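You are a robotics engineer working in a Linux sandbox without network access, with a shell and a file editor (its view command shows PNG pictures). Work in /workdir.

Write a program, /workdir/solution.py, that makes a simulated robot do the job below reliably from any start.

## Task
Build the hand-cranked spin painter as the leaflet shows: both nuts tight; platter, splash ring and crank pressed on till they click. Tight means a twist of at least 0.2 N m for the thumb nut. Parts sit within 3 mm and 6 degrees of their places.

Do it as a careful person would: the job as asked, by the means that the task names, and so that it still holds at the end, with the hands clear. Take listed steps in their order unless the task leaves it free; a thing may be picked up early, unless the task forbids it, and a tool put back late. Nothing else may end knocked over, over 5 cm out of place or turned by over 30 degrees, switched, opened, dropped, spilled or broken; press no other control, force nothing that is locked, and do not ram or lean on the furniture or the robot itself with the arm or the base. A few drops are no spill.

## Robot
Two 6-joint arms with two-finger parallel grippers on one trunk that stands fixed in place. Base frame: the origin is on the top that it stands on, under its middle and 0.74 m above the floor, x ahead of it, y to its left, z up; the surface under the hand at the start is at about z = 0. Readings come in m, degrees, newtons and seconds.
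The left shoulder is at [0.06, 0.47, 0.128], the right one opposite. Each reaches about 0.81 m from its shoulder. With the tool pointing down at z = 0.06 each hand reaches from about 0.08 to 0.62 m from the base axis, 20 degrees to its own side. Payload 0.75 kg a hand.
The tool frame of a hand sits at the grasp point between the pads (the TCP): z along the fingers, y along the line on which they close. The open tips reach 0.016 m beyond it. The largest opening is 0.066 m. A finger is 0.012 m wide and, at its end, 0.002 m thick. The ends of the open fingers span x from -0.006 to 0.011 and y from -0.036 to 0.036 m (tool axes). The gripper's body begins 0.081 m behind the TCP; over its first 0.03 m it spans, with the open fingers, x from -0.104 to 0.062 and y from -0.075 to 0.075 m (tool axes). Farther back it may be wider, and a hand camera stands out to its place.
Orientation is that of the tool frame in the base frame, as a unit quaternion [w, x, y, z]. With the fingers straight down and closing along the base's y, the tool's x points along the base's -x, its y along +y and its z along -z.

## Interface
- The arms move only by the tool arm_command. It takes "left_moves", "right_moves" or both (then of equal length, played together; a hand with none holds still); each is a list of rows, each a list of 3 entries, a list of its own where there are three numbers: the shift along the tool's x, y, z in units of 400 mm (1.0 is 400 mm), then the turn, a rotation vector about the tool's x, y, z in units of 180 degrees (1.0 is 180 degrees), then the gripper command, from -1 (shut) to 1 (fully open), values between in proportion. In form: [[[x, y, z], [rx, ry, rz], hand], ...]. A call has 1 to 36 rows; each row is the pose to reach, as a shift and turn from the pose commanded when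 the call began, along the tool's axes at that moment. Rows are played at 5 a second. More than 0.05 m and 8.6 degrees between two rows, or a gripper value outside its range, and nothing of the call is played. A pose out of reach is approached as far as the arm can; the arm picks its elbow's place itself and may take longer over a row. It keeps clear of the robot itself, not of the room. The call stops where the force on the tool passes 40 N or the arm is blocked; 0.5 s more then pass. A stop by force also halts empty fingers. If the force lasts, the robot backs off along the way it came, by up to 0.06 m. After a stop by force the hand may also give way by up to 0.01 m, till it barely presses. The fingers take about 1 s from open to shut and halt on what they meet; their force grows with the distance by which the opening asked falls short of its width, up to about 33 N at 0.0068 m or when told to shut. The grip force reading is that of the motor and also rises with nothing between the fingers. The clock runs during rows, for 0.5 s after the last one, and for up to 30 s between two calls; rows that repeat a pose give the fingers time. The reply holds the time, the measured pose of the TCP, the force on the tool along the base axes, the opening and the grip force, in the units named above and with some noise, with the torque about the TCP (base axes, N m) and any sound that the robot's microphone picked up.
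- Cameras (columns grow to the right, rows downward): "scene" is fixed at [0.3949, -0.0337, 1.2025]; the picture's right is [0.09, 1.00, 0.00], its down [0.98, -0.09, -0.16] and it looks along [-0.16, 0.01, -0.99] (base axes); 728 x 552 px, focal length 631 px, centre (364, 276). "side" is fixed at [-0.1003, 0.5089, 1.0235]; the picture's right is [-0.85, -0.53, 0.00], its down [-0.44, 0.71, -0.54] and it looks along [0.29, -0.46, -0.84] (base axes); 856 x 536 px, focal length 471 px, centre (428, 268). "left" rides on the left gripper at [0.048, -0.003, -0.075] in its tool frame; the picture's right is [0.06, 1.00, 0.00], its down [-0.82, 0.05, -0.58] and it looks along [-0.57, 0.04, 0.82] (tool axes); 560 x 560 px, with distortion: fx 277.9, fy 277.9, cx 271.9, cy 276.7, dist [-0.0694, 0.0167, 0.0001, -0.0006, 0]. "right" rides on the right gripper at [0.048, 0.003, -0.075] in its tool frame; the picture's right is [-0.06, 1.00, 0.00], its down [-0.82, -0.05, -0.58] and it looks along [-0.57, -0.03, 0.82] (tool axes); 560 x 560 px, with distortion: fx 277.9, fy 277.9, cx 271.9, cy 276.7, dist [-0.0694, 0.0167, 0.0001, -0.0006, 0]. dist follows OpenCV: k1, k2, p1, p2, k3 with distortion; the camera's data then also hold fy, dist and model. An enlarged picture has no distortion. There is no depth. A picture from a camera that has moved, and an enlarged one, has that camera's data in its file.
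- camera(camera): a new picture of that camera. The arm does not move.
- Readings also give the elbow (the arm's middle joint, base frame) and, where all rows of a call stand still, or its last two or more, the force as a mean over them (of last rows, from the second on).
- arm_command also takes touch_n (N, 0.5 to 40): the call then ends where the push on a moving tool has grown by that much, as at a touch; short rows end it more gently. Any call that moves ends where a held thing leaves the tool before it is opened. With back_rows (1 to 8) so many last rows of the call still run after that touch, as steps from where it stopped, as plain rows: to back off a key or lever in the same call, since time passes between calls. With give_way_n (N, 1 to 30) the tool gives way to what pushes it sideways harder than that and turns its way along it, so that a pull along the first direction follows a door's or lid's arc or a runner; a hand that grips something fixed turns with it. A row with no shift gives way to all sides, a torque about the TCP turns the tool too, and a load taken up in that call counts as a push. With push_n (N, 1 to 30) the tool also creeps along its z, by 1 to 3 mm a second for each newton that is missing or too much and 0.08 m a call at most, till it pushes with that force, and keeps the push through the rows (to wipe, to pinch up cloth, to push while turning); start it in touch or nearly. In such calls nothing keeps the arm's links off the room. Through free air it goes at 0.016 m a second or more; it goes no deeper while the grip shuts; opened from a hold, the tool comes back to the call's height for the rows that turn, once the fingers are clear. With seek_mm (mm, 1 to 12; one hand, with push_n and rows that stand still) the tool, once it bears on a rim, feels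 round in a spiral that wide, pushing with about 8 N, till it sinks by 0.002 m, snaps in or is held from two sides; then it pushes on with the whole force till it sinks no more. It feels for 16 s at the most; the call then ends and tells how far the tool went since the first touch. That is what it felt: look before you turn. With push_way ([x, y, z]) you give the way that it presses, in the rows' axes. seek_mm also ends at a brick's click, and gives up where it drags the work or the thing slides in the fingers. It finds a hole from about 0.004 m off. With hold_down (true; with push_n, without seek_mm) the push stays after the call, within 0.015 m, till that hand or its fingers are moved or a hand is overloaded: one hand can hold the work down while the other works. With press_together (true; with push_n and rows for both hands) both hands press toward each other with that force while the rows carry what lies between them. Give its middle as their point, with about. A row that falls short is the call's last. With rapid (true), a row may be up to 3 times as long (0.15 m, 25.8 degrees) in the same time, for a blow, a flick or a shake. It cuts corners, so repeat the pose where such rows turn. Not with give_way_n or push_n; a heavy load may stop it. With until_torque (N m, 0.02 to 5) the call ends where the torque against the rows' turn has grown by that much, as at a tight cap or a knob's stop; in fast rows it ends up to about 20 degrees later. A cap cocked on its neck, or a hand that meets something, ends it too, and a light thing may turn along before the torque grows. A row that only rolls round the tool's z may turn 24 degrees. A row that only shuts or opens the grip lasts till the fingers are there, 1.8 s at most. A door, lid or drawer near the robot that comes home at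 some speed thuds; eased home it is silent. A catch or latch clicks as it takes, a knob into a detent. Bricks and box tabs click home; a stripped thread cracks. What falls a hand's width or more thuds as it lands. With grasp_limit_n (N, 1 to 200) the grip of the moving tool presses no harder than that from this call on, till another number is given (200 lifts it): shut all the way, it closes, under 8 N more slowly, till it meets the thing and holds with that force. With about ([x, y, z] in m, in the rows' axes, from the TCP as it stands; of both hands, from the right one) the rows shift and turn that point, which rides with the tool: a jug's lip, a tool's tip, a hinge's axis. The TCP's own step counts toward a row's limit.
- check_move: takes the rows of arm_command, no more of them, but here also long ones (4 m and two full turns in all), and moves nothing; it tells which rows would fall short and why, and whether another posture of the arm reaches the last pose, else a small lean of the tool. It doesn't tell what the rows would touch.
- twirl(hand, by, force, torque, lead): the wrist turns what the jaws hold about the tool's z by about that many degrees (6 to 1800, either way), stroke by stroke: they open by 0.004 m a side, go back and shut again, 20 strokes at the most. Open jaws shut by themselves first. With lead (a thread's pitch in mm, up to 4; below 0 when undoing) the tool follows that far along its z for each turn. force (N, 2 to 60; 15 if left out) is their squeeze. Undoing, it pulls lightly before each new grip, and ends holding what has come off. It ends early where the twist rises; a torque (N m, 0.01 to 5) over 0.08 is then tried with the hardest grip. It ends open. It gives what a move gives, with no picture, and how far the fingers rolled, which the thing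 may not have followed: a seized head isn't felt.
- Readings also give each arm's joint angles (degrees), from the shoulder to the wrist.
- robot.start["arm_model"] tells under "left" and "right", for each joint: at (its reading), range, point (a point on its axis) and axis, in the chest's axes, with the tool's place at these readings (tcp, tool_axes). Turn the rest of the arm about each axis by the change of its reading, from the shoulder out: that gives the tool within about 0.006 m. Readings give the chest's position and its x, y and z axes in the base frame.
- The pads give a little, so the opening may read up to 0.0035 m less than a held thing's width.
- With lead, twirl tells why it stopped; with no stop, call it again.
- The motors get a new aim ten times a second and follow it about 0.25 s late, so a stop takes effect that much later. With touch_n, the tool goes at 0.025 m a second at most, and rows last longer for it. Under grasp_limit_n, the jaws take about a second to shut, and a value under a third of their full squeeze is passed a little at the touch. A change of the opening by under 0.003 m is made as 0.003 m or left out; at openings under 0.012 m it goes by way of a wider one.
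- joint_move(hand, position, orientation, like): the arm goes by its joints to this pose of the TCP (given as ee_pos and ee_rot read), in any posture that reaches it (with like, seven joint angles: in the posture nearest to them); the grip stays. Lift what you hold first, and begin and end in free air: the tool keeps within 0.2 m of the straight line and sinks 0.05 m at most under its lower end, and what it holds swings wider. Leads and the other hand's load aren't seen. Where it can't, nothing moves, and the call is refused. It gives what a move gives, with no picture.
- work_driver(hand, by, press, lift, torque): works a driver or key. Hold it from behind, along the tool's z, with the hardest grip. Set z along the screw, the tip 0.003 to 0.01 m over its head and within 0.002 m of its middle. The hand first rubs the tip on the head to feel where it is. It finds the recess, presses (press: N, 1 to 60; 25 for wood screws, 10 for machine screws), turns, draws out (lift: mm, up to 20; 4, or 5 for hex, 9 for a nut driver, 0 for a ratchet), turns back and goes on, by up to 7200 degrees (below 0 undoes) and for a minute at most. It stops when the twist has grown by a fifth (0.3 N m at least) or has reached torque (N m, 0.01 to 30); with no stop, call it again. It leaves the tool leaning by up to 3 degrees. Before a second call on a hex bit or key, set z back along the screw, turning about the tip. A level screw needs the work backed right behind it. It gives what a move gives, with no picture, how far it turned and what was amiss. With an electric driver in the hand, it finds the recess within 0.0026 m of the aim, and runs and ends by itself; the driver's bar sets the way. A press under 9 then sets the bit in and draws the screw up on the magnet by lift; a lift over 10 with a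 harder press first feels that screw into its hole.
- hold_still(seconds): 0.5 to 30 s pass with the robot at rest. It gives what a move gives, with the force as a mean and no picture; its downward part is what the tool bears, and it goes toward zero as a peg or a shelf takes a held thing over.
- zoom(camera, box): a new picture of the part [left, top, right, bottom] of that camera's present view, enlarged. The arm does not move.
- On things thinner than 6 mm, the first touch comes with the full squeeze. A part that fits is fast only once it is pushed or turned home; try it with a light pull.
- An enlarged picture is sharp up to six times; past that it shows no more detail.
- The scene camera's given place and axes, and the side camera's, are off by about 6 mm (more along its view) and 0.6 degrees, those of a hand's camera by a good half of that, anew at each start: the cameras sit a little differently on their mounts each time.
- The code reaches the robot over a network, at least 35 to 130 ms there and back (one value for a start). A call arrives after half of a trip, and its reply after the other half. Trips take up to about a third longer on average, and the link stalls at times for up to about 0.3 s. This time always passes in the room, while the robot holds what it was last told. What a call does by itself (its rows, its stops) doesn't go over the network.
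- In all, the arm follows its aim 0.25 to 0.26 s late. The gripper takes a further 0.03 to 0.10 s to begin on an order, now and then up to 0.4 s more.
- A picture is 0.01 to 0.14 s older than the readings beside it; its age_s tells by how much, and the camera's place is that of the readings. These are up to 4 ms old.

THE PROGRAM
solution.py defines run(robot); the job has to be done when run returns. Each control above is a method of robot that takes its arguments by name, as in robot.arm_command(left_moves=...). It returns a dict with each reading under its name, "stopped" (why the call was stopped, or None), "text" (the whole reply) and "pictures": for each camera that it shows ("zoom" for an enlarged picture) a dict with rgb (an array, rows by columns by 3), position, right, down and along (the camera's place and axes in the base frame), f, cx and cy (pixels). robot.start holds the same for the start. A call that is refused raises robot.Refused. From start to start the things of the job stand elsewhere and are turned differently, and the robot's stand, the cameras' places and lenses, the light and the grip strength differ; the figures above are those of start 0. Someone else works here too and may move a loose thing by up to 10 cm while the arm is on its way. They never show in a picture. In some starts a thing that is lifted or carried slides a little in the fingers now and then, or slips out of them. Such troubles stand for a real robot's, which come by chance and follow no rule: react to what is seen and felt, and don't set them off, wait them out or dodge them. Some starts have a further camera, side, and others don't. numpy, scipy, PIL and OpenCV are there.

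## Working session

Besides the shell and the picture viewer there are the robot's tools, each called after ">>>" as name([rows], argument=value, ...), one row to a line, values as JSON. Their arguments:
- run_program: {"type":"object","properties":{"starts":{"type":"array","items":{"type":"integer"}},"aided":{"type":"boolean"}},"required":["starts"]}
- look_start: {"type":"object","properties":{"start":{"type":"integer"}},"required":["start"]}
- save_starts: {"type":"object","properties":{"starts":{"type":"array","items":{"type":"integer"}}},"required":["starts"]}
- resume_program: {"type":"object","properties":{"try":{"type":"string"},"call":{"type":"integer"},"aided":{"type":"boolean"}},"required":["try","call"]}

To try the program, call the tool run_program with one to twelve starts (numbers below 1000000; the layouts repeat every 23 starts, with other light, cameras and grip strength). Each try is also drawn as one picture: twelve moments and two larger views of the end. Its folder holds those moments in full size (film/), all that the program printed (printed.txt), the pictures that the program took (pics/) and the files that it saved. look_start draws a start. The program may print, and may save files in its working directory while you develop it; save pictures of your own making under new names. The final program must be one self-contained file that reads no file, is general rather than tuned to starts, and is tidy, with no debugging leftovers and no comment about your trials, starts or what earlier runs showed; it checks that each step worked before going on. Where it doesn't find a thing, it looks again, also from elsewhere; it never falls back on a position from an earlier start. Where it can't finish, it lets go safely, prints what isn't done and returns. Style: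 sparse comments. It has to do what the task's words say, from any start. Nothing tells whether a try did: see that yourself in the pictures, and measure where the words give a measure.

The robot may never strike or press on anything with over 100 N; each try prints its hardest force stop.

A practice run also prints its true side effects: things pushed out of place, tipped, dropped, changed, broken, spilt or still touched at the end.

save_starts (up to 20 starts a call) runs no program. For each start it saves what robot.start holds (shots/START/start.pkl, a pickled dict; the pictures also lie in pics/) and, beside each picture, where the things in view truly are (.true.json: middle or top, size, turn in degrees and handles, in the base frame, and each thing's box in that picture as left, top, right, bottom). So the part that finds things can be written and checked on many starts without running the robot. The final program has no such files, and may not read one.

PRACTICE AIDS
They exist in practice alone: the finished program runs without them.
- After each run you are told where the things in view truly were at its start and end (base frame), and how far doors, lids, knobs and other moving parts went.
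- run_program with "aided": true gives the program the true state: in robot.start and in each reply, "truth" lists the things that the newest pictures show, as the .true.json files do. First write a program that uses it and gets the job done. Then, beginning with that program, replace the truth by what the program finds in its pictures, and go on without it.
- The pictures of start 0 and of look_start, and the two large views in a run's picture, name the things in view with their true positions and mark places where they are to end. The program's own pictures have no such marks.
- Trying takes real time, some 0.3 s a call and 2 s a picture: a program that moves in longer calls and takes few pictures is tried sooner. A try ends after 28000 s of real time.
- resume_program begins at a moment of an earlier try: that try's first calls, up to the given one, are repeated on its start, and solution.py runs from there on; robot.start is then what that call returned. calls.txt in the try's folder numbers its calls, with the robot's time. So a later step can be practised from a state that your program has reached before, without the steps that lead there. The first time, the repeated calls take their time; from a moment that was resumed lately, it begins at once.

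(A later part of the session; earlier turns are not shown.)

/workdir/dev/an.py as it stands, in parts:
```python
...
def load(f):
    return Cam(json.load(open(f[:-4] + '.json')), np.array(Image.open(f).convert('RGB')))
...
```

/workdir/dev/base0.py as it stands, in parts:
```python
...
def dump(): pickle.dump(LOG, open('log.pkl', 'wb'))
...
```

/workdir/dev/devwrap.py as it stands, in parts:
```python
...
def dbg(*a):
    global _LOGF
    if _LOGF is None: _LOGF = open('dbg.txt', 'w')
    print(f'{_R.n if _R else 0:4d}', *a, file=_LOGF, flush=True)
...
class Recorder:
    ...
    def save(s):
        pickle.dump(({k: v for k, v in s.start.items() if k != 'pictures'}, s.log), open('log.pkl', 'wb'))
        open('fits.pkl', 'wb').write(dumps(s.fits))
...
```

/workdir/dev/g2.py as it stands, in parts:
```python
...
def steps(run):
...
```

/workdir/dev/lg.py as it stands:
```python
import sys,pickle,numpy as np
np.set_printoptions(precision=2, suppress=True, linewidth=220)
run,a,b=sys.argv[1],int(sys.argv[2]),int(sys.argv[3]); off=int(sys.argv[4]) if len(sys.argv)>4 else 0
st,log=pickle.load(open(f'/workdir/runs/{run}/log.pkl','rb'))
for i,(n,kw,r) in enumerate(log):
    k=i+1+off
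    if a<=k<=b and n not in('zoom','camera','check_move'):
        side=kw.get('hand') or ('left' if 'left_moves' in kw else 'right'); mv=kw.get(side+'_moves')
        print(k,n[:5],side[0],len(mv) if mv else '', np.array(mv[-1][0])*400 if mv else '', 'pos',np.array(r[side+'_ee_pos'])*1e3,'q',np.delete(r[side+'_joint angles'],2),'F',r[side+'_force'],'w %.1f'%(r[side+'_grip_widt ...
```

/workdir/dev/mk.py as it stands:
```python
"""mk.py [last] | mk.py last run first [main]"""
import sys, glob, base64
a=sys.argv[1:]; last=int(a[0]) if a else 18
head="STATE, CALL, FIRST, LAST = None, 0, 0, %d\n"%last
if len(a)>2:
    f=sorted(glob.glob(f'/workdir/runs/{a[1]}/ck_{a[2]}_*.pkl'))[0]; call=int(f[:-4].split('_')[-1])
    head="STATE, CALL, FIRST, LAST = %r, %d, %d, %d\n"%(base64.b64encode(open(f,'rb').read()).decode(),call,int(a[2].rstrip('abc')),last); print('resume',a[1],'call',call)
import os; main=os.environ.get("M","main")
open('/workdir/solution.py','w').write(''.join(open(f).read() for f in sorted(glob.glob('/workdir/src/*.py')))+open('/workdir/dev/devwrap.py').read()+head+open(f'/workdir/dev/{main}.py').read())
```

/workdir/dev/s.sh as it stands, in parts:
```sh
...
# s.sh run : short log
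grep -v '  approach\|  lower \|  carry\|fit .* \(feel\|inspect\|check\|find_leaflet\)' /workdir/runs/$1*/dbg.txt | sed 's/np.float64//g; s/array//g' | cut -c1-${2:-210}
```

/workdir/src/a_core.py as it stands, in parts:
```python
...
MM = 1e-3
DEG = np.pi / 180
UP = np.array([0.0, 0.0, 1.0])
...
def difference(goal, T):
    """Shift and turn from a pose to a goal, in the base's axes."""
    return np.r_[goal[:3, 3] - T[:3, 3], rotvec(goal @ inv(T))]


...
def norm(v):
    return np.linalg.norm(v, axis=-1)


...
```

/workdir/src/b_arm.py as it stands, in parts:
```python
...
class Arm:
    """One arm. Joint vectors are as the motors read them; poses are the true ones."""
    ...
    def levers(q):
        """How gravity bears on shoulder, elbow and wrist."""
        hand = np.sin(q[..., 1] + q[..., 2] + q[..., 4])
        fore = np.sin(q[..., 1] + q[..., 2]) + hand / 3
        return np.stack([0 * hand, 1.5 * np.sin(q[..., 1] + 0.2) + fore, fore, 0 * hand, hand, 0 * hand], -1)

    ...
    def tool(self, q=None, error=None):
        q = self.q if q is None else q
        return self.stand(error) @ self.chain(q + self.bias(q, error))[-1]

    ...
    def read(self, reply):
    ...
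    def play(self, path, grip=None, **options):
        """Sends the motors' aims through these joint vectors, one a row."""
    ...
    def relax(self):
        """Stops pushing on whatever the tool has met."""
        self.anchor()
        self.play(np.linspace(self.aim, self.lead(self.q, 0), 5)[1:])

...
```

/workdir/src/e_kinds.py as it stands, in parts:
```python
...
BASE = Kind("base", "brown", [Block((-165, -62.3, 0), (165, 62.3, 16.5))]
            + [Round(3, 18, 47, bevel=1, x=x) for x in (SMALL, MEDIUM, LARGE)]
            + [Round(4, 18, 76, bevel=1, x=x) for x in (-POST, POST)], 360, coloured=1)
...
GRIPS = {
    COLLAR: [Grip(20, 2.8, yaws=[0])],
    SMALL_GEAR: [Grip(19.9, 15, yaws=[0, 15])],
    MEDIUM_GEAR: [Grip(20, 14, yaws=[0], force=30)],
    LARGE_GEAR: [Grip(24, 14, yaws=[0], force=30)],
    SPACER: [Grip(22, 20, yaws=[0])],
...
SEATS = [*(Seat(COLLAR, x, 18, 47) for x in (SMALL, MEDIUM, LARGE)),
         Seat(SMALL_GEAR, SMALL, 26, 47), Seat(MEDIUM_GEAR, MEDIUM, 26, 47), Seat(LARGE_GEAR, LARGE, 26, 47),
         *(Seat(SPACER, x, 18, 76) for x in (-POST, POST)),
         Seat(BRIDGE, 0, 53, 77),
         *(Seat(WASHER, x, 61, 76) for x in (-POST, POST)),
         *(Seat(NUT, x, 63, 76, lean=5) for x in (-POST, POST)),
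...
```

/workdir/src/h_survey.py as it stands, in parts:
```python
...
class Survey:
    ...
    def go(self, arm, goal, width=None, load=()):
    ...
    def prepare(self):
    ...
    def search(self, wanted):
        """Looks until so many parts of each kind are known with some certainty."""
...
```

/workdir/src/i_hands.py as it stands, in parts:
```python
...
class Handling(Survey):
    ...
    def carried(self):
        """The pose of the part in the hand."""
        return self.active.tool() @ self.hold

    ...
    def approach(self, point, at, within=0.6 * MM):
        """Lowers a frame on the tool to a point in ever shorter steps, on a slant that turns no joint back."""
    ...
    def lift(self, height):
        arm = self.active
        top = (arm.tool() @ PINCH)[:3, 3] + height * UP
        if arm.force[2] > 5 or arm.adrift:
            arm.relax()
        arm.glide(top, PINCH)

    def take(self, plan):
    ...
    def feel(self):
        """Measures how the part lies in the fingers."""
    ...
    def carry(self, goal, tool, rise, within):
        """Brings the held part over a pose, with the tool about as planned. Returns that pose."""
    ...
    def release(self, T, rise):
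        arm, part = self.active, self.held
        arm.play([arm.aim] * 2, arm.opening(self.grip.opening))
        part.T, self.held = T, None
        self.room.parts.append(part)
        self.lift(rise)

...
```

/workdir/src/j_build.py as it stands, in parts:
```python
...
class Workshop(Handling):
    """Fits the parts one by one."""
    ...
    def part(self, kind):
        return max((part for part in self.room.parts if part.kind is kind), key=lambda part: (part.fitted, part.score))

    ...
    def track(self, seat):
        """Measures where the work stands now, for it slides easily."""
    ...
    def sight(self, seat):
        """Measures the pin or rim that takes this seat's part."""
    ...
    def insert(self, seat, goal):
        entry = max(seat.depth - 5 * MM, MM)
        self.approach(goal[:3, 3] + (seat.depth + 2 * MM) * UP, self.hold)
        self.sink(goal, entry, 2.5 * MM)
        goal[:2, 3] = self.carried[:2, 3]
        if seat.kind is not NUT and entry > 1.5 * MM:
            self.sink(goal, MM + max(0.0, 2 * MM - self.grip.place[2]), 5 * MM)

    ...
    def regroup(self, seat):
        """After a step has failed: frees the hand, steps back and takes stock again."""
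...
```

```bash
cd /workdir/dev; cat /workdir/runs/032*/dbg.txt
```

```text
  18 p2 1.6 mean [ 0.25 -0.1  -2.58] sd [0.51 0.52 0.81] lag [-0.03  0.14  0.27] swing [-0.18  0.1   0.2 ]
  31 p4 1.6 mean [-0.51 -0.22 -2.7 ] sd [0.47 0.47 0.54] lag [ 0.14  0.   -0.08] swing [0.83 0.79 0.8 ]
  44 p2 2.4 mean [ 0.14 -0.05 -2.43] sd [0.46 0.52 0.51] lag [-0.03 -0.02  0.01] swing [-0.44  0.77  0.15]
  57 p4 2.4 mean [-0.8  -0.38 -2.18] sd [0.4  0.37 0.51] lag [ 0.11 -0.03 -0.07] swing [ 1.98  1.63 -0.45]
  70 p2 3.5 mean [-0.17 -0.57 -1.83] sd [0.6  0.68 0.68] lag [ 0.03  0.01 -0.13] swing [0.69 1.   1.05]
  81 none mean [-0.72  0.49 -0.49] sd [1.03 1.56 1.6 ] lag [0.41 0.49 0.48] swing 
  96 p2 1.6 mean [-1.47 -1.    2.46] sd [0.64 1.   2.43] lag [ 0.11  0.48 -0.36] swing [-0.24  0.53 -0.1 ]
 109 p4 1.6 mean [-1.44 -1.8   3.61] sd [0.73 0.93 1.11] lag [ 0.04  0.03 -0.41] swing [-0.31  1.06 -0.15]
 122 p2 2.4 mean [-1.17 -1.56  3.59] sd [0.6  0.73 1.36] lag [-0.03  0.24 -0.28] swing [ 0.85  1.24 -0.65]
 135 p4 2.4 mean [-1.61 -1.81  2.81] sd [0.64 0.68 1.23] lag [ 0.1  -0.04 -0.3 ] swing [2.82 2.19 0.1 ]
 148 p2 3.5 mean [-1.43 -1.65  2.62] sd [1.06 0.61 1.64] lag [ 0.15  0.01 -0.19] swing [0.66 1.85 1.4 ]
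 159 none mean [-0.02 -2.66 -0.12] sd [1.45 1.78 1.55] lag [0.49 0.51 0.57] swing 
  18 p2 1.6 mean [-0.22  2.14 -3.23] sd [0.74 0.31 0.98] lag [ 0.23 -0.04  0.37] swing [-0.25  0.31 -0.6 ]
  31 p4 1.6 mean [-0.25  1.64 -2.93] sd [0.77 0.61 0.77] lag [ 0.2   0.13 -0.17] swing [-1.05  1.07  1.05]
  44 p2 2.4 mean [ 0.11  2.39 -2.55] sd [0.89 0.51 0.72] lag [ 0.07  0.01 -0.19] swing [1.92 1.28 1.85]
  57 p4 2.4 mean [-0.11  1.69 -2.96] sd [0.5  0.45 0.73] lag [-0.01  0.06 -0.07] swing [1.86 2.65 0.6 ]
  70 p2 3.5 mean [-0.45  1.84 -2.7 ] sd [1.05 0.46 0.87] lag [ 0.01 -0.02 -0.17] swing [1.33 0.88 0.9 ]
  81 none mean [-0.43  2.31 -0.74] sd [1.31 1.41 1.42] lag [0.49 0.45 0.49] swing 
  96 p2 1.6 mean [0.01 0.72 3.5 ] sd [0.85 0.54 2.41] lag [ 0.17  0.1  -0.55] swing [0.5  0.2  0.95]
 109 p4 1.6 mean [-0.    0.66  2.86] sd [0.54 0.75 1.67] lag [-0.13  0.07 -0.34] swing [-0.64  2.25  0.7 ]
 122 p2 2.4 mean [-0.36  0.43  2.39] sd [0.83 0.86 2.59] lag [-0.05 -0.07 -0.15] swing [0.97 2.13 1.75]
 135 p4 2.4 mean [0.37 0.59 1.54] sd [0.81 0.62 1.79] lag [-0.28 -0.16 -0.5 ] swing [-0.    2.48  0.3 ]
 148 p2 3.5 mean [0.23 0.04 2.54] sd [0.86 0.82 1.48] lag [-0.03 -0.07  0.16] swing [1.22 0.2  0.05]
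 159 none mean [1.28 0.1  0.38] sd [1.42 1.77 1.48] lag [0.44 0.52 0.44] swing 
```

```bash
cd /workdir/dev; cat > x5.py <<'EOF'

def run(robot):
    robot = Recorder(robot); t = time.time(); k = -1; rng = np.random.default_rng(5)
    try:
        ws = Workshop(robot); ws.prepare(); ws.part(BASE).fitted = True
        for k in (1, 9):
            seat = SEATS[k]; GRIPS[seat.kind][0].force = 200
            for attempt in range(3):
                try:
                    plan = ws.plan(seat); arm = plan.arm; part = plan.part
                    ws.go(arm, plan.place.hover, plan.grip.opening); ws.sight(seat); ws.take(plan); break
                except Failed as e:
                    dbg('TROUBLE', e); ws.regroup(seat)
            rise = ws.room.rise(part, ws.goal(seat))
            for n in range(10):
                goal = ws.carry(ws.goal(seat), plan.place.tool, rise, 2 * DEG); ws.track(seat); goal[:2, 3] = ws.goal(seat)[:2, 3]
                a = rng.uniform(0, 6.28); off = 2.0 * MM * np.array([np.cos(a), np.sin(a), 0]); push = (1, 2)[n % 2]
                ws.approach(goal[:3, 3] + off + (seat.depth + 2 * MM) * UP, ws.hold, 1.5 * MM)
                d0 = difference(ws.carried, goal); t0 = robot.t; h0 = ws.hold.copy()
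                way = arm.tool()[:3, :3].T @ -UP
                r = arm.play([arm.aim] * 2, push_n=push, seek_mm=3, push_way=way.tolist()); arm.adrift = True; F = arm.force
                ws.feel()
                dbg('SEEK', seat.kind.name, 'push', push, 'from', d0[:3] / MM - (0, 0, seat.depth / MM), 'in tool', arm.tool()[:3, :3].T @ (d0[:3] * (1, 1, 0)) / MM, 'to', difference(ws.carried, goal)[:3] / MM - (0, 0, seat.depth / MM), 'tilt', difference(ws.hold, h0)[3:] / DEG, 'F', F, '%.1f s' % (robot.t - t0))
                arm.relax(); ws.lift(goal[2, 3] + rise - ws.carried[2, 3])
            goal = ws.carry(ws.goal(seat), plan.place.tool, rise, 2 * DEG); ws.insert(seat, goal); ws.release(goal, rise); part.fitted = True
    except Exception:
        dbg(traceback.format_exc()); print(k, traceback.format_exc()[-80:])
    finally:
        robot.save()
EOF
M=x5 python mk.py
```

```text
(no output)
```

>>> run_program(starts=[0,6])

```text
start 0: the program ran to its end; ended at 672 s after 447 calls; force stops 0; side effects: none; picture: runs/033_start0/film.png
truly, at the start (base frame, m): spinner base middle [0.251, 0.03, 0.038], turned -91.0 degrees; axle collar middle [0.311, -0.302, 0.004], turned -151.0 degrees; axle collar middle [0.07, -0.038, 0.004], turned 64.0 degrees; axle collar middle [0.166, -0.306, 0.004], turned 166.0 degrees; large gear middle [0.402, -0.424, 0.026], turned -46.0 degrees; medium gear middle [0.0, -0.155, 0.013], turned 2.0 degrees; small gear middle [0.18, -0.247, 0.03], turned 178.0 degrees; bridge plate middle [0.36, 0.02, 0.02], turned -90.0 degrees; long spacer middle [0.109, -0.153, 0.018], turned 59.0 degrees; washer middle [0.425, -0.066, 0.014], turned -85.0 degrees; long spacer middle [0.285, -0.439, 0.018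], turned 59.0 degrees; washer middle [0.43, -0.118, 0.014], turned -85.0 degrees; splash tub middle [0.283, 0.274, 0.028], turned -90.0 degrees; small blank canvas middle [0.057, 0.279, 0.009], turned -160.0 degrees; thumb nut middle [0.426, -0.181, 0.007], turned 162.0 degrees; thumb nut middle [0.438, 0.118, 0.007], turned 62.0 degrees
truly, at the end (base frame, m): spinner base middle [0.252, 0.023, 0.038], turned -93.0 degrees; axle collar middle [0.252, 0.036, 0.022], turned -80.0 degrees; axle collar middle [0.07, -0.038, 0.004], turned 64.0 degrees; axle collar middle [0.166, -0.306, 0.004], turned 166.0 degrees; large gear middle [0.402, -0.424, 0.026], turned -46.0 degrees; medium gear middle [0.0, -0.155, 0.013], turned 2.0 degrees; small gear middle [0.18, -0.247, 0.03], turned 178.0 degrees; bridge plate middle [0.36, 0.02, 0.02], turned -90.0 degrees; long spacer middle [0.109, -0.153, 0.018], turned 59.0 degrees; washer middle [0.259, 0.168, 0.019], turned -128.0 degrees; long spacer middle [0.285, -0.439, 0.018], turned 59.0 degrees; washer middle [0.43, -0.117, 0.014], turned -86.0 degrees; splash tub middle [0.283, 0.274, 0.028], turned -90.0 degrees; small blank canvas middle [0.057, 0.279, 0.009], turned -160.0 degrees; thumb nut middle [0.426, -0.181, 0.007], turned 162.0 degrees; thumb nut middle [0.438, 0.118, 0.007], turned 62.0 degrees

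start 6: the program ran to its end; ended at 496 s after 354 calls; force stops 0; side effects: spin washer0 is still touched; picture: runs/033_start6/film.png
truly, at the start (base frame, m): spinner base middle [0.282, 0.009, 0.038], turned -92.0 degrees; axle collar middle [0.039, -0.33, 0.004], turned 96.0 degrees; axle collar middle [0.273, -0.247, 0.004], turned 27.0 degrees; axle collar middle [0.521, -0.466, 0.004], turned -157.0 degrees; large gear middle [0.587, -0.304, 0.026], turned 134.0 degrees; medium gear middle [0.404, -0.393, 0.013], turned 0.0 degrees; small gear middle [0.178, -0.202, 0.03], turned -93.0 degrees; bridge plate middle [0.418, 0.033, 0.02], turned -90.0 degrees; long spacer middle [0.318, -0.224, 0.018], turned -164.0 degrees; washer middle [0.488, -0.113, 0.014], turned -79.0 degrees; long spacer middle [0.309, -0.298, 0.018], turned -129.0 degrees; washer middle [0.498, -0.164, 0.014], turned -79.0 degrees; splash tub middle [0.212, 0.284, 0.028], turned -107.0 degrees; small blank canvas middle [0.343, 0.493, 0.009], turned -29.0 degrees; thumb nut middle [0.106, 0.05, 0.007], turned -9.0 degrees; thumb nut middle [0.5, 0.121, 0.007], turned 31.0 degrees
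truly, at the end (base frame, m): spinner base middle [0.282, 0.011, 0.038], turned -92.0 degrees; axle collar middle [0.039, -0.33, 0.004], turned 96.0 degrees; axle collar middle [0.283, 0.025, 0.022], turned 22.0 degrees; axle collar middle [0.521, -0.467, 0.004], turned -158.0 degrees; large gear middle [0.587, -0.304, 0.026], turned 134.0 degrees; medium gear middle [0.404, -0.393, 0.013], turned 0.0 degrees; small gear middle [0.178, -0.202, 0.03], turned -93.0 degrees; bridge plate middle [0.418, 0.033, 0.02], turned -90.0 degrees; long spacer middle [0.318, -0.224, 0.018], turned -164.0 degrees; washer middle [0.288, 0.161, 0.117], turned -38.0 degrees; long spacer middle [0.309, -0.298, 0.018], turned -129.0 degrees; washer middle [0.498, -0.164, 0.014], turned -79.0 degrees; splash tub middle [0.212, 0.284, 0.028], turned -107.0 degrees; small blank canvas middle [0.343, 0.493, 0.009], turned -29.0 degrees; thumb nut middle [0.106, 0.05, 0.007], turned -9.0 degrees; thumb nut middle [0.5, 0.121, 0.007], turned 31.0 degrees
9 aise Failed("a pose is out of reach")
<run_path>.Failed: a pose is out of reach
```

```bash
cd /workdir/dev; for s in 0 6; do grep -h 'SEEK\|====\|arm_command\]\|TROUBLE\|Error\|Failed\|grasp' /workdir/runs/033_start$s/dbg.txt | sed 's/the commanded pose is now the measured one//; s/\[arm_command\] the .* tool went since the first touch//' | cut -c1-230; done
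```

```text
  95 grasp width 0.0188 0.02 32.5
 105    : [0.0002, 0.0, -0.0073] | stopped in row 2 (right hand): it sank and bears again, or is held from two sides; 
 106 SEEK axle collar push 1 from [-0.02 -2.72  1.05] in tool [ 2.63  0.7  -0.02] to [  1.35  -1.73 -24.74] tilt [-0.09  0.05  0.  ] F [1.01 4.31 1.37] 10.1 s
 118    : [-0.0047, -0.0048, 0.0]
 119 SEEK axle collar push 2 from [-0.21 -2.33  0.75] in tool [ 2.22  0.74 -0.03] to [ -3.87  -5.81 -27.83] tilt [-0.36  0.13 -0.  ] F [ 0.3  -0.54  3.42] 23.4 s
 131    : [-0.0025, -0.0015, 0.0005]
 132 SEEK axle collar push 1 from [-1.84 -0.47  1.2 ] in tool [ 0.04  1.9  -0.02] to [-4.6  -0.5   1.35] tilt [0.01 0.76 0.  ] F [ 0.09 -0.15  2.74] 18.0 s
 144    : [0.0014, -0.005, -0.0289]
 145 SEEK axle collar push 2 from [-0.88  1.38  1.58] in tool [-1.55  0.53  0.05] to [  0.87  -2.42 -27.84] tilt [-0.07  1.19  0.  ] F [0.12 2.17 3.63] 17.7 s
 157    : [-0.0005, -0.0009, -0.0053] | stopped in row 2 (right hand): it sank and bears again, or is held from two sides; 
 158 SEEK axle collar push 1 from [2.01 0.52 1.7 ] in tool [-0.01 -2.08  0.03] to [ 1.69 -0.48 -4.28] tilt [-0.12  0.27 -0.  ] F [-0.31 -0.75  2.63] 9.0 s
 176    : [0.0013, -0.003, -0.0288] | stopped in row 2 (right hand): it sank and bears again, or is held from two sides; 
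 177 SEEK axle collar push 2 from [-1.2   0.4   1.12] in tool [-0.67  1.07  0.01] to [  0.41  -1.58 -27.81] tilt [-0.    0.13 -0.  ] F [0.67 1.97 3.43] 12.6 s
 190    : [0.0003, -0.0017, 0.0]
 191 SEEK axle collar push 1 from [-1.93  0.5   1.2 ] in tool [-0.93  1.77  0.03] to [-1.64 -0.85  0.89] tilt [-0.13  0.45  0.  ] F [-0.43 -0.98  2.98] 17.6 s
 204    : [-0.0005, -0.0024, -0.0288] | stopped in row 2 (right hand): it sank and bears again, or is held from two sides; 
 205 SEEK axle collar push 2 from [ 1.39 -0.01  0.74] in tool [ 0.35 -1.35  0.01] to [  0.9   -2.07 -27.96] tilt [ 0.03  0.09 -0.  ] F [0.44 2.68 3.16] 8.8 s
 218    : [-0.0005, -0.0026, -0.0067] | stopped in row 2 (right hand): it sank and bears again, or is held from two sides; 
 219 SEEK axle collar push 1 from [1.47 0.64 1.88] in tool [-0.26 -1.58  0.03] to [ 0.95 -1.82 -5.95] tilt [-0.09  0.16  0.  ] F [ 0.12 -0.01  2.67] 11.1 s
 232    : [-0.0008, -0.0021, -0.0289] | stopped in row 2 (right hand): it sank and bears again, or is held from two sides; 
 233 SEEK axle collar push 2 from [ 1.38 -1.17  1.16] in tool [ 1.47 -1.06 -0.08] to [  1.31  -1.69 -27.99] tilt [-0.    0.36 -0.  ] F [0.85 3.5  3.45] 9.1 s
 285 grasp width 0.0212 0.024 33.0
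 296    : [0.0061, 0.0031, -0.0135] | stopped in row 2 (left hand): it sank and bears again, or is held from two sides; 
 297 SEEK washer push 1 from [-1.32 -1.81  1.77] in tool [-0.89 -2.03  0.32] to [  5.17   0.46 -13.27] tilt [-0.42  0.21  0.  ] F [-0.88  0.22  3.12] 16.4 s
 310    : [-0.0004, -0.0001, -0.0144] | stopped in row 2 (left hand): it sank and bears again, or is held from two sides; 
 311 SEEK washer push 2 from [0.36 2.39 2.07] in tool [ 1.79  1.49 -0.66] to [ -0.07   2.09 -14.52] tilt [ 0.   -0.01 -0.  ] F [0.02 0.86 3.75] 6.3 s
 323    : [0.003, 0.0008, -0.0052] | stopped in row 2 (left hand): it sank and bears again, or is held from two sides; 
 324 SEEK washer push 1 from [-1.86  1.17  2.72] in tool [ 1.82 -1.07 -0.64] to [ 1.08  2.21 -4.9 ] tilt [ 0.02 -0.1  -0.  ] F [-0.09 -0.14  3.04] 8.3 s
 336    : [-0.0026, 0.0035, -0.0152]
 337 SEEK washer push 2 from [ 2.89 -0.73  2.45] in tool [-1.92  2.17  0.73] to [  0.71   2.48 -14.91] tilt [-0.23  0.44  0.  ] F [-0.41  0.04  4.21] 18.2 s
 350    : [0.0016, 0.0019, -0.0001]
 351 SEEK washer push 1 from [ 0.96 -2.15  1.58] in tool [-2.19 -0.23  0.83] to [ 4.57 -3.28  0.39] tilt [0.02 1.18 0.  ] F [-0.58  0.7   3.24] 18.9 s
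 369    : [-0.0026, 0.002, -0.0001]
 370 SEEK washer push 2 from [ 1.17 -1.39  1.93] in tool [-1.65  0.34  0.68] to [-1.05 -0.56  0.33] tilt [ 0.04  0.48 -0.  ] F [ 0.26 -0.25  4.34] 17.6 s
 382    : [0.0042, -0.0001, -0.0062] | stopped in row 2 (left hand): it sank and bears again, or is held from two sides; 
 383 SEEK washer push 1 from [-2.7   1.27  2.46] in tool [ 2.24 -1.74 -0.92] to [ 2.6   0.24 -5.6 ] tilt [ 0.04 -0.07  0.  ] F [-0.95  0.43  3.22] 10.7 s
 395    : [0.004, 0.0025, -0.015] | stopped in row 2 (left hand): it sank and bears again, or is held from two sides; 
 396 SEEK washer push 2 from [-1.73  0.24  1.97] in tool [ 0.95 -1.41 -0.4 ] to [  2.62   2.16 -14.47] tilt [-0.09 -0.81  0.  ] F [-0.55  0.08  4.2 ] 12.2 s
 409    : [-0.0095, 0.0028, -0.0001]
 410 SEEK washer push 1 from [-1.33 -1.87  1.62] in tool [-0.93 -2.07  0.35] to [-10.9    1.23   0.29] tilt [-0.    0.15  0.  ] F [ 0.37 -0.24  3.34] 11.8 s
 422    : [0.0036, 0.0014, -0.0002]
 423 SEEK washer push 2 from [2.49 0.37 1.68] in tool [-0.77  2.37  0.33] to [ 7.91 -1.44  0.31] tilt [-0.01  1.24 -0.  ] F [-0.76  0.77  4.21] 18.1 s
 131 grasp width 0.0175 0.02 33.2
 132    [arm_command] stopped in row 3 (right hand): the held thing left the tool; 
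 132 TROUBLE the axle collar has left the fingers
 164 grasp width 0.0175 0.02 33.0
 176    : [-0.0006, 0.0019, -0.0288] | stopped in row 2 (right hand): it sank and bears again, or is held from two sides; 
 177 SEEK axle collar push 1 from [ 0.23 -1.7   2.1 ] in tool [ 1.01 -1.39 -0.02] to [ -0.47  -0.08 -29.04] tilt [ 0.11  0.23 -0.  ] F [0.3  1.72 2.51] 11.2 s
 187    : [-0.0023, 0.0002, 0.0]
 188 SEEK axle collar push 2 from [ 1.38 -2.3   2.72] in tool [ 0.56 -2.63 -0.01] to [-0.22 -0.9   0.12] tilt [-0.16  1.1  -0.  ] F [0.27 0.27 4.21] 18.5 s
 205    : [0.0026, -0.0004, -0.0073] | stopped in row 2 (right hand): it sank and bears again, or is held from two sides; 
 206 SEEK axle collar push 1 from [-3.16  0.43  1.99] in tool [ 2.    2.48 -0.07] to [-0.28  0.4  -7.03] tilt [ 0.1   0.13 -0.  ] F [-0.16 -0.78  2.59] 18.7 s
 217    : [0.0005, -0.0022, -0.0288] | stopped in row 2 (right hand): it sank and bears again, or is held from two sides; 
 218 SEEK axle collar push 2 from [-1.51  1.83  0.06] in tool [-0.17  2.37  0.02] to [ -0.6    0.2  -28.89] tilt [-0.    0.31  0.  ] F [1.01 2.6  3.61] 9.8 s
 230    : [-0.0035, -0.0011, -0.0015]
 231 SEEK axle collar push 1 from [2.24 0.82 2.39] in tool [-2.2  -0.91  0.09] to [-1.31 -0.02 -1.4 ] tilt [0.06 0.15 0.  ] F [-0.4  -1.42  3.01] 17.8 s
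 243    : [0.0013, -0.0013, -0.0289] | stopped in row 2 (right hand): it sank and bears again, or is held from two sides; 
 244 SEEK axle collar push 2 from [-2.06  1.8   2.34] in tool [0.25 2.72 0.01] to [ -0.45   0.8  -28.95] tilt [0.02 0.71 0.  ] F [0.75 1.45 3.65] 13.4 s
 257    : [0.001, -0.0078, 0.0008]
 258 SEEK axle collar push 1 from [-1.35 -0.19  2.72] in tool [ 1.1   0.79 -0.05] to [ 0.71 -3.59  0.98] tilt [-0.03  0.13  0.  ] F [-0.53 -1.4   3.02] 16.3 s
 270    : [-0.002, -0.0013, 0.0]
 271 SEEK axle collar push 2 from [ 2.6  -0.4   1.33] in tool [-1.6  -2.08  0.07] to [ 0.46 -1.75  0.18] tilt [-0.01  0.19 -0.  ] F [-0.43 -1.28  4.64] 17.4 s
 283    : [-0.0023, -0.0015, -0.0069] | stopped in row 2 (right hand): it sank and bears again, or is held from two sides; 
 284 SEEK axle collar push 1 from [1.69 0.79 2.51] in tool [-1.77 -0.58  0.09] to [-0.5   0.04 -6.64] tilt [0.09 0.1  0.  ] F [0.45 0.12 2.35] 9.3 s
 298    : [0.0006, 0.0006, -0.0001]
 299 SEEK axle collar push 2 from [2.92 0.12 2.61] in tool [-2.24 -1.88  0.11] to [ 3.77  1.72 -0.05] tilt [-0.03  0.5  -0.  ] F [-0.83 -1.65  4.37] 18.0 s
 340 grasp width 0.0211 0.024 33.0
 350    : [-0.0001, 0.0004, -0.0056] | stopped in row 2 (right hand): it sank and bears again, or is held from two sides; 
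 351 SEEK washer push 1 from [-1.12 -1.97  1.77] in tool [ 1.92  0.51 -1.1 ] to [ -0.58   0.95 -19.35] tilt [ -0.14 -15.57   0.02] F [1.34 3.32 2.19] 10.7 s
    raise Failed("a pose is out of reach")
<run_path>.Failed: a pose is out of reach
```

```bash
cd /workdir/dev; awk '$1>=120 && $1<=134' /workdir/runs/033_start6/dbg.txt | cut -c1-200; python lg.py 033_start6 128 134 | cut -c1-220; grep -h "left the tool" /workdir/runs/0*/dbg.txt | head; grep -l "left the tool" /workdir/runs/0*/dbg.txt;  awk '$1>=336 && $1<=354' /workdir/runs/033_start6/dbg.txt | cut -c1-200
```

```text
 121 plan axle collar [518.9 -461.6 0.0 | 0.0 tilt 0.0] direct right 0.0 0.0 0.0 [ 1. 29. 89. -0. 61.  2.] [66. 44. 58.  0. 77. -6.]
 123       fit 1 track pic 79 (-0.45 0.13 0.00 | 0.00 0.00 -0.07) 0.72
 124       fit 2 sight pic 80 (-0.03 -0.24 0.00 | 0.00 0.00 -0.00) 0.87
 124 sight (-0.03 -0.24 0.00 | 0.00 0.00 -0.00) 0.87
 126       fit 3 inspect pic 81 (-0.15 -0.01 0.00 | 0.00 0.00 0.00) 0.85
 126 inspect axle collar [518.7 -461.6 0.0 | 0.0 tilt 0.0] 0.85 1.00
 127    approach [-0.11  1.02  8.64] [-5.8 -0.5  0.7]
 128    approach [1.37 1.24 5.44] [-5.6 -0.4  0.6]
 129    approach [0.61 0.63 3.4 ] [ 5.3  0.4 -0.1]
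 130    approach [-0.83 -0.16  0.44] [ 4.8  0.5 -0.2]
 131 grasp width 0.0175 0.02 33.2
 132    [arm_command] stopped in row 3 (right hand): the held thing left the tool; the commanded pose is now the measured one
 132 TROUBLE the axle collar has left the fingers
128 arm_c r 1 [-1.81 -0.29  2.76] pos [ 526.8 -464.3   28.1] q [ 1.  29.  87.4 -0.7 63.5  2.7] F [-5.6, -0.4, 0.6] w 32.0 
129 arm_c r 1 [ 5.35 -5.31 -0.77] pos [ 526.  -464.9   26.1] q [ 0.9 29.1 87.8 -0.7 63.   2.5] F [5.3, 0.4, -0.1] w 32.0 
130 arm_c r 1 [ 0.89 -0.5   3.68] pos [ 524.6 -465.7   23.1] q [ 0.8 29.  88.4 -0.7 62.4  2.5] F [4.8, 0.5, -0.2] w 32.0 
131 arm_c r 3 [ 0. -0.  0.] pos [ 523.1 -466.9   23.5] q [ 0.6 29.  88.4 -0.6 62.9  2.2] F [0.3, 0.6, 0.1] w 17.5 
132 arm_c r 3 [ -8.     0.05 -33.38] pos [ 525.8 -467.2   41.6] q [ 0.6 28.6 85.2 -0.7 67.5  2.3] F [3.2, 0.1, -0.2] w 0.0 stopped in row 3 (right hand): the held thing left the tool; the commanded pose is now the measur
133 joint r   pos [ 525.5 -467.2   41.6] q [ 0.6 28.6 85.3 -0.7 67.5  2.3] F [-0.8, 0.5, -0.5] w 0.0 
134 arm_c r 4 [ 0.31 -0.01  0.03] pos [ 525.5 -467.2   41.6] q [ 0.6 28.6 85.2 -0.7 67.5  2.3] F [-0.9, -0.2, -0.5] w 0.0 
 605    [arm_command] stopped in row 13 (left hand): the held thing left the tool; the commanded pose is now the measured one
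 649    [arm_command] stopped in row 12 (left hand): the held thing left the tool; the commanded pose is now the measured one
 872    [arm_command] stopped in row 8 (right hand): the held thing left the tool; the commanded pose is now the measured one
 625    [arm_command] stopped in row 26 (left hand): the held thing left the tool; the commanded pose is now the measured one
 132    [arm_command] stopped in row 3 (right hand): the held thing left the tool; the commanded pose is now the measured one
/workdir/runs/024_start5/dbg.txt
/workdir/runs/025_start1/dbg.txt
/workdir/runs/025_start5/dbg.txt
/workdir/runs/033_start6/dbg.txt
 336       fit 57 inspect pic 137 (-1.57 -0.44 0.00 | 0.00 0.00 0.00) 0.70
 336 inspect washer [483.9 -109.4 13.0 | 0.0 tilt 0.0] 0.70 1.00
 337    approach [-0.43  2.4   5.44] [1.5 0.2 1.8]
 338    approach [0.24 1.52 1.74] [0.6 1.9 2.1]
 339    approach [ 0.63 -0.38  0.54] [0.3 1.6 1.9]
 340 grasp width 0.0211 0.024 33.0
 342       fit 58 feel pic 138 (-0.38 0.21 0.33 | 0.39 -0.56 0.04) 0.87
 342 feel washer (0.04 0.37 -0.40 | -0.07 -0.68 0.00) 0.87 width 0.0211
 342    carry (-203.12 268.10 68.81 | 1.46 -0.38 43.79)
 344       fit 59 feel pic 139 (0.04 0.09 -0.09 | 0.06 -0.02 -0.00) 0.86
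 344 feel washer (-0.04 -0.01 0.12 | 0.01 -0.06 -0.00) 0.86 width 0.0211
 344    carry (4.54 -4.85 -3.64 | -0.17 -0.06 -0.31)
 345       fit 60 track pic 140 (-0.20 -0.29 0.00 | 0.00 0.00 -0.05) 0.80
 346    approach [ 6.28 -2.28  6.79] [ 4.7 12.6  0.7]
 347    approach [0.39 0.59 4.97] [ 3.8 12.9  1.3]
 348    approach [ 0.   -0.57  1.37] [ 4.7 13.7  0.1]
 349    approach [ 0.04 -0.34 -0.23] [ 4.2 11.6  1.4]
 350    [arm_command] the right tool went since the first touch: [-0.0001, 0.0004, -0.0056] | stopped in row 2 (right hand): it sank and bears again, or is held from two sides; the commanded pose is n
 351       fit 61 feel pic 141 (-0.36 -1.35 1.81 | 3.24 -0.89 0.01) 0.27
 351       fit 62 feel pic 141 (0.15 0.33 1.23 | 14.98 -4.28 -0.04) 0.64
 351 feel washer (-0.93 -0.04 -0.89 | -0.14 -15.57 0.02) 0.64 width 0.0211
 351 SEEK washer push 1 from [-1.12 -1.97  1.77] in tool [ 1.92  0.51 -1.1 ] to [ -0.58   0.95 -19.35] tilt [ -0.14 -15.57   0.02] F [1.34 3.32 2.19] 10.7 s
 354    carry (-1.97 -6.91 -17.65 | -16.18 4.76 -0.19)
 354 Traceback (most recent call last):
```

```bash
cd /workdir/dev; cat g2.py; ls /workdir/runs/026_*/log.pkl /workdir/runs/02[457]_*/log.pkl
```

```text
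import sys; sys.path.insert(0,'/workdir/dev')
from lib import *
def steps(run):
    rb=FakeRobot('/workdir/runs/'+run); arms={s:Arm(rb,s) for s in ('left','right')}; out=[]
    aim={s:a.chain(a.q)[-1] for s,a in arms.items()}; ok={s:False for s in arms}; last={s:(a.q.copy(),a.q.copy(),None) for s,a in arms.items()}
    tags={}
    for l in open(f'/workdir/runs/{run}/dbg.txt'):
        if l[:4].strip().isdigit() and len(l.split())>1: tags.setdefault(int(l.split()[0]),l.split()[1])
    for i,(n,kw,r) in enumerate(rb.log):
        if n in('camera','zoom','check_move'): continue
        s=kw.get('hand') or ('left' if 'left_moves' in kw else 'right'); a=arms[s]; a.read(r); rows=0
        if n=='joint_move':
            w,x,y,z=kw['orientation']; aim[s]=frame(Rotation.from_quat([x,y,z,w]).as_matrix(),kw['position']); ok[s]=True; pure=False
        else:
            m=kw[s+'_moves'][-1]; rows=len(kw[s+'_moves']); aim[s]=aim[s]@twist(np.r_[np.array(m[0])*0.4,np.array(m[1])*np.pi]); pure=norm(np.array(m[1]))<1e-5
            if r['stopped']: ok[s]=False
        A=a.solve(aim[s]); F=a.chain(a.q+a.PROBES)[-1]; J=np.array([difference(T,F[0]) for T in F[1:]]).T/1e-5
        tau=-J.T@np.r_[r[s+'_force'],r[s+'_ft_torque']]
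        if ok[s]: out.append(dict(side=s,call=i+1,q=a.q.copy(),dq=a.q-last[s][0],aim=A,daim=A-last[s][1],tau=tau,J=J,held=r[s+'_grasp_force']>4,tag=tags.get(i+1),pure=pure,rows=rows,F=np.array(r[s+'_force'])))
        last[s]=(a.q.copy(),A,tau)
    return out,arms
if __name__=='__main__':
    ims=[]
    for run in sys.argv[1:]:
        S,arms=steps(run); a=arms['left']
        for j in (0,1,2,4):
            ser=[]
            for side in ('left','right'):
              for pure in (True,False):
                s=[x for x in S if x['side']==side and x['pure']==pure and x['tag'] not in('lower','wiggled') and x['F'][2]<4]
                ser.append(([x['dq'][j]/DEG for x in s],[(x['aim']-a.lead(x['q'],0))[j]/DEG for x in s]))
            ims.append(plot([ser[0],ser[2],ser[1],ser[3]],f'{run[4:]} J{j+1}',(-1,1),(-1.2,1.2),(390,330)))
    mont(ims,'/workdir/v/a.png',4)
/workdir/runs/024_start1/log.pkl
/workdir/runs/024_start2/log.pkl
/workdir/runs/024_start4/log.pkl
/workdir/runs/024_start5/log.pkl
/workdir/runs/025_start1/log.pkl
/workdir/runs/025_start5/log.pkl
/workdir/runs/026_start0/log.pkl
/workdir/runs/026_start5/log.pkl
/workdir/runs/027_start0/log.pkl
/workdir/runs/027_start5/log.pkl
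/workdir/runs/027_start6/log.pkl
```

```bash
cd /workdir/dev; cat > g3.py <<'EOF'
from g2 import *
from scipy.optimize import minimize
runs=['024_start1','024_start2','024_start4','024_start5','025_start1','026_start0','026_start5','027_start0','027_start6','030_start6','033_start0','033_start6']
try: D=pickle.load(open('g3.pkl','rb'))
except Exception:
    D=[]
    for run in runs:
        S,arms=steps(run)
        for side in arms:
            s=[x for x in S if x['side']==side]
            if len(s)>10: D.append((run,side,{k:np.array([x[k] for x in s]) for k in ('q','dq','aim','daim','J','pure','call','held')}|{'free':np.array([x['tag']=='approach' and x['F'][2]<3.5 for x in s]),'lev':Arm.levers(np.array([x['q'] for x in s]))}))
    pickle.dump(D,open('g3.pkl','wb'))
def sim(p,mode,detail=False):
    band0=p[:6]; bl=np.array([0,p[6],p[7],0,0,0]); sag=np.array([0,p[8],p[9],0,p[10],0]); w=np.clip(np.array([p[11],p[12],p[13],p[14],p[14],p[14]]),0,1); wt=np.clip(np.array([p[15],p[16],p[17],p[18],p[18],p[18]]),0,1); rate=abs(p[19])
    errs=[];first=[]
    for run,side,d in D:
        band=np.abs(band0+bl*d['lev']); m=(d['aim']-d['q'])/DEG+sag*d['lev']; dq=d['dq']/DEG; da=d['daim']/DEG; s=np.zeros(6); off=np.zeros(6)
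        for i in range(len(m)):
            b=band[i]; pull=s+da[i]
            if d['free'][i] and d['pure'][i] and abs(da[i]).max()<5:
                errs.append(d['J'][i][:3]@((pull-pull.clip(-b,b)-dq[i])*DEG)/MM); first.append(not d['pure'][i-1])
            s=np.where(abs(dq[i])>0.15,np.sign(dq[i])*b,np.clip(pull-dq[i],-b,b))
            if mode:
                if d['free'][i]: off+=rate*(m[i]-s-off)*(0,1,1,0,1,0)
                k=w if d['pure'][i] else wt
                s=(1-k)*s+k*np.clip(m[i]-off,-b,b)
    e=np.array(errs); f=np.array(first)
    if detail: print(len(e),f.sum(),'first rms',np.sqrt((e[f]**2).mean(0)),'rest rms',np.sqrt((e[~f]**2).mean(0)),'rest lateral pct',np.percentile(norm(e[~f,:2]),[50,75,90,99]),'first',np.percentile(norm(e[f,:2]),[50,90,99]))
    return np.mean(np.sqrt(0.3+(e**2)@(1,1,0.3)))
p0=np.array([0.3,0.12,0.55,0.15,0.15,0.2,0.2,0,0.6,0.5,0.5,0,0,0,0,0,0,0,0,0.])
print(sim(p0,0,True))
p1=p0.copy(); p1[11:19]=0.5; p1[19]=0.1; print(sim(p1,1,True))
p=p1.copy(); best=sim(p,1)
for st in (0.16,0.08,0.04):
  for rep in range(2):
    for i in range(20):
        for sg in (1,-1):
            while True:
                q=p.copy(); q[i]+=sg*st*(2 if 11<=i<19 else 1 if i!=19 else .5); v=sim(q,1)
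                if v<best-1e-4: best,p=v,q
                else: break
  print(p,best); sim(p,1,True)
EOF
time python g3.py
```

```text
Traceback (most recent call last):
  File "/workdir/dev/g3.py", line 4, in <module>
    try: D=pickle.load(open('g3.pkl','rb'))
                       ~~~~^^^^^^^^^^^^^^^
FileNotFoundError: [Errno 2] No such file or directory: 'g3.pkl'

During handling of the above exception, another exception occurred:

Traceback (most recent call last):
  File "/workdir/dev/g3.py", line 8, in <module>
    S,arms=steps(run)
           ~~~~~^^^^^
  File "/workdir/dev/g2.py", line 15, in steps
    m=kw[s+'_moves'][-1]; rows=len(kw[s+'_moves']); aim[s]=aim[s]@twist(np.r_[np.array(m[0])*0.4,np.array(m[1])*np.pi]); pure=norm(np.array(m[1]))<1e-5
      ~~^^^^^^^^^^^^
KeyError: 'left_moves'

real	0m0.890s
user	0m0.909s
sys	0m0.103s
```

```bash
cd /workdir/dev; sed -i "s/        if n=='joint_move':/        if n not in('joint_move','arm_command'): ok[s]=False; continue\n        if n=='joint_move':/" g2.py; time python g3.py
```

```text
1572 226 first rms [2.1  2.21 4.24] rest rms [0.61 0.68 1.5 ] rest lateral pct [0.59 0.92 1.37 2.73] first [1.89 5.19 7.32]
1.4644822834029716
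1572 226 first rms [1.3  1.34 2.95] rest rms [0.52 0.57 1.26] rest lateral pct [0.55 0.86 1.19 1.97] first [1.46 3.   4.14]
1.2221595065984567
[ 0.3   0.28  0.55  0.15  0.15  0.2   0.2   0.    0.6   0.82 -0.14  0.82  0.5   0.5   0.5   1.14  1.14  1.14  1.14  0.1 ] 1.067457148878129
1572 226 first rms [0.87 0.81 1.75] rest rms [0.52 0.55 1.05] rest lateral pct [0.54 0.84 1.17 2.  ] first [0.9  1.8  2.83]
[ 0.3   0.36  0.55  0.07  0.15  0.2   0.2   0.    0.68  0.74 -0.14  0.66  0.34  0.5   0.5   1.14  1.14  1.14  1.14  0.02] 1.058074288302942
1572 226 first rms [0.87 0.79 1.56] rest rms [0.52 0.55 1.04] rest lateral pct [0.54 0.84 1.17 2.05] first [0.89 1.84 2.69]
[ 0.3   0.36  0.55  0.07  0.11  0.2   0.2   0.    0.68  0.78 -0.14  0.74  0.34  0.42  0.5   1.14  1.14  1.14  1.14  0.02] 1.0531560438683087
1572 226 first rms [0.88 0.78 1.55] rest rms [0.52 0.55 1.04] rest lateral pct [0.54 0.82 1.15 2.  ] first [0.9  1.86 2.84]
real	0m21.471s
user	0m21.545s
sys	0m0.096s
```

```bash
cd /workdir/dev; python - <<'EOF'
import re
s=open('g3.py').read()
s=s[:s.index('print(sim(p0,0,True))')]
s+='''
p=np.array([0.3,0.36,0.55,0.1,0.12,0.2,0.2,0,0.68,0.78,-0.14,1,1,1,1,1,1,1,1,0.]); best=sim(p,1,True); print(best)
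for st in (0.16,0.08,0.04,0.02):
  for rep in range(2):
    for i in range(11):
        for sg in (1,-1):
            while True:
                q=p.copy(); q[i]+=sg*st; v=sim(q,1)
                if v<best-1e-4: best,p=v,q
                else: break
print(p,best); sim(p,1,True)
for w in (0.4,0.6,0.8):
    p[11:15]=w; print(w,sim(p,1,True))
'''
open('g4.py','w').write(s)
EOF
python g4.py
```

```text
1572 226 first rms [0.91 0.77 1.46] rest rms [0.59 0.66 1.16] rest lateral pct [0.62 0.94 1.4  2.44] first [0.9  1.88 2.84]
1.1487636942967356
[ 0.3   0.32  0.53 -0.06  0.1   0.2   0.22  0.02  0.68  0.7   0.1   1.    1.    1.    1.    1.    1.    1.    1.    0.  ] 1.12868406673835
1572 226 first rms [0.89 0.78 1.49] rest rms [0.58 0.62 1.13] rest lateral pct [0.59 0.95 1.32 2.3 ] first [0.89 1.91 2.88]
1572 226 first rms [0.89 0.78 1.49] rest rms [0.53 0.56 1.02] rest lateral pct [0.54 0.85 1.17 2.06] first [0.89 1.91 2.88]
0.4 1.0614468697061097
1572 226 first rms [0.89 0.78 1.49] rest rms [0.53 0.56 1.03] rest lateral pct [0.56 0.86 1.18 2.04] first [0.89 1.91 2.88]
0.6 1.0710353986795715
1572 226 first rms [0.89 0.78 1.49] rest rms [0.55 0.59 1.07] rest lateral pct [0.57 0.9  1.23 2.09] first [0.89 1.91 2.88]
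0.8 1.0955478805148016
```

```bash
cd /workdir/runs; for r in 024_start5 025_start1 025_start5; do echo == $r; grep -v ' fit \|approach' $r/dbg.txt | grep -B5 -A1 'left the tool' | cut -c1-200; done; grep -h "^ *[0-9]* feel" 02[4567]*/dbg.txt | awk '{print}' | python -c "
import sys,re
for l in sys.stdin:
    m=re.search(r'\((.*)\|(.*)\)',l); a=[abs(float(x)) for x in (m[1]+m[2]).split()]
    if max(a[:3])>2.5: print(l.strip())
" | head -30
```

```text
== 024_start5
 586 plan splash tub [275.1 210.7 0.0 | 0.0 tilt 0.0] direct left 0.5 0.0 0.5 [-50.  10. 120.   1.  51.  -6.] [-63.  45.  47.   1.  88. -64.] 0.0
 593 inspect splash tub [275.1 210.5 0.0 | 0.0 tilt 0.0] 0.79
 602 grasp width 0.0302 0.0314 33.1
 604 feel splash tub (0.36 0.21 -0.11 | -0.01 -0.72 -0.00) 0.75 width 0.0302
 604    carry (30.43 -236.08 29.35 | -0.57 -1.02 45.11)
 605    [arm_command] stopped in row 13 (left hand): the held thing left the tool; the commanded pose is now the measured one
 605 Traceback (most recent call last):
== 025_start1
 639    tighten 26.49999999999998 0.6445333319034595 0.35129066460745023
 640    tighten 27.69999999999998 0.9445333319034536 0.3934553982718807
 641    tighten 29.39999999999999 0.7445333319034406 0.3525422979608573
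 644 nut [307.8 185.5 62.5 | 150.4 tilt 0.0] 0.39 hub [307.41 182.34  66.68] -0.06696729611425818 J6 -139.3
 648   gripped [307.19 186.86  65.28] 0.0259 0.02705007900680589 [-1.23  1.88 -0.98]
 649    [arm_command] stopped in row 12 (left hand): the held thing left the tool; the commanded pose is now the measured one
 649 stroke 9 140.70000000000002 0.005801355755963927 [-1.   0.1 -0.8] 0.014
--
 862    tighten 26.2 0.8598666118762438 0.23797615510882641
 863    tighten 27.499999999999993 1.059866611876244 0.23925150105005966
 864    tighten 29.499999999999996 0.559866611876237 0.23104922318628537
 867 nut [298.8 -82.3 63.3 | 14.0 tilt 0.0] 0.72 hub [300.24 -83.34  65.44] -0.028314642389958632 J6 -139.6
 871   gripped [299.44 -81.39  67.16] 0.0263 0.02472617099049298 [-1.48 -3.54 -0.09]
 872    [arm_command] stopped in row 8 (right hand): the held thing left the tool; the commanded pose is now the measured one
 872 stroke 8 84.8 -0.011702604626399337 [1.2 1.9 4. ] 0.0162
== 025_start5
 612 nut [292.3 59.8 64.9 | -67.3 tilt 0.0] 0.79 hub [292.97  60.69  71.31] -0.058940069380916435 J6 -139.1
 616   gripped [292.76  60.48  64.42] 0.0265 -0.030939737952884253 [ 3.45 -5.68 -0.12]
 617 stroke 6 298.6 0.1406334125098971 [ 3.  -5.6 -0.1] 0.0267
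 620 nut [291.5 60.7 63.3 | -64.0 tilt 0.0] 0.62 hub [292.04  61.51  64.54] -0.03985942806595513 J6 -139.1
 624   gripped [291.96  59.38  69.53] 0.0254 -0.08174722348821033 [-1.36  3.28  0.02]
 625    [arm_command] stopped in row 26 (left hand): the held thing left the tool; the commanded pose is now the measured one
 625 stroke 7 299.2 -0.04030663070923338 [ 2.8 -4.   0.5] 0.0095
468 feel thumb nut (-1.26 -2.95 1.05 | -2.91 -0.87 -0.03) 0.42 width 0.0241
436 feel washer (-3.05 0.44 0.79 | 0.37 -0.43 -0.13) 0.84 width 0.0216
401 feel long spacer (-0.17 0.06 2.56 | -0.12 -0.14 0.00) 0.87 width 0.0197
686 feel washer (-5.48 -0.44 0.47 | -0.16 0.31 -0.01) 0.66 width 0.0216
238 feel axle collar (2.96 0.08 0.60 | 0.46 -0.69 -0.00) 0.73 width 0.0183
```

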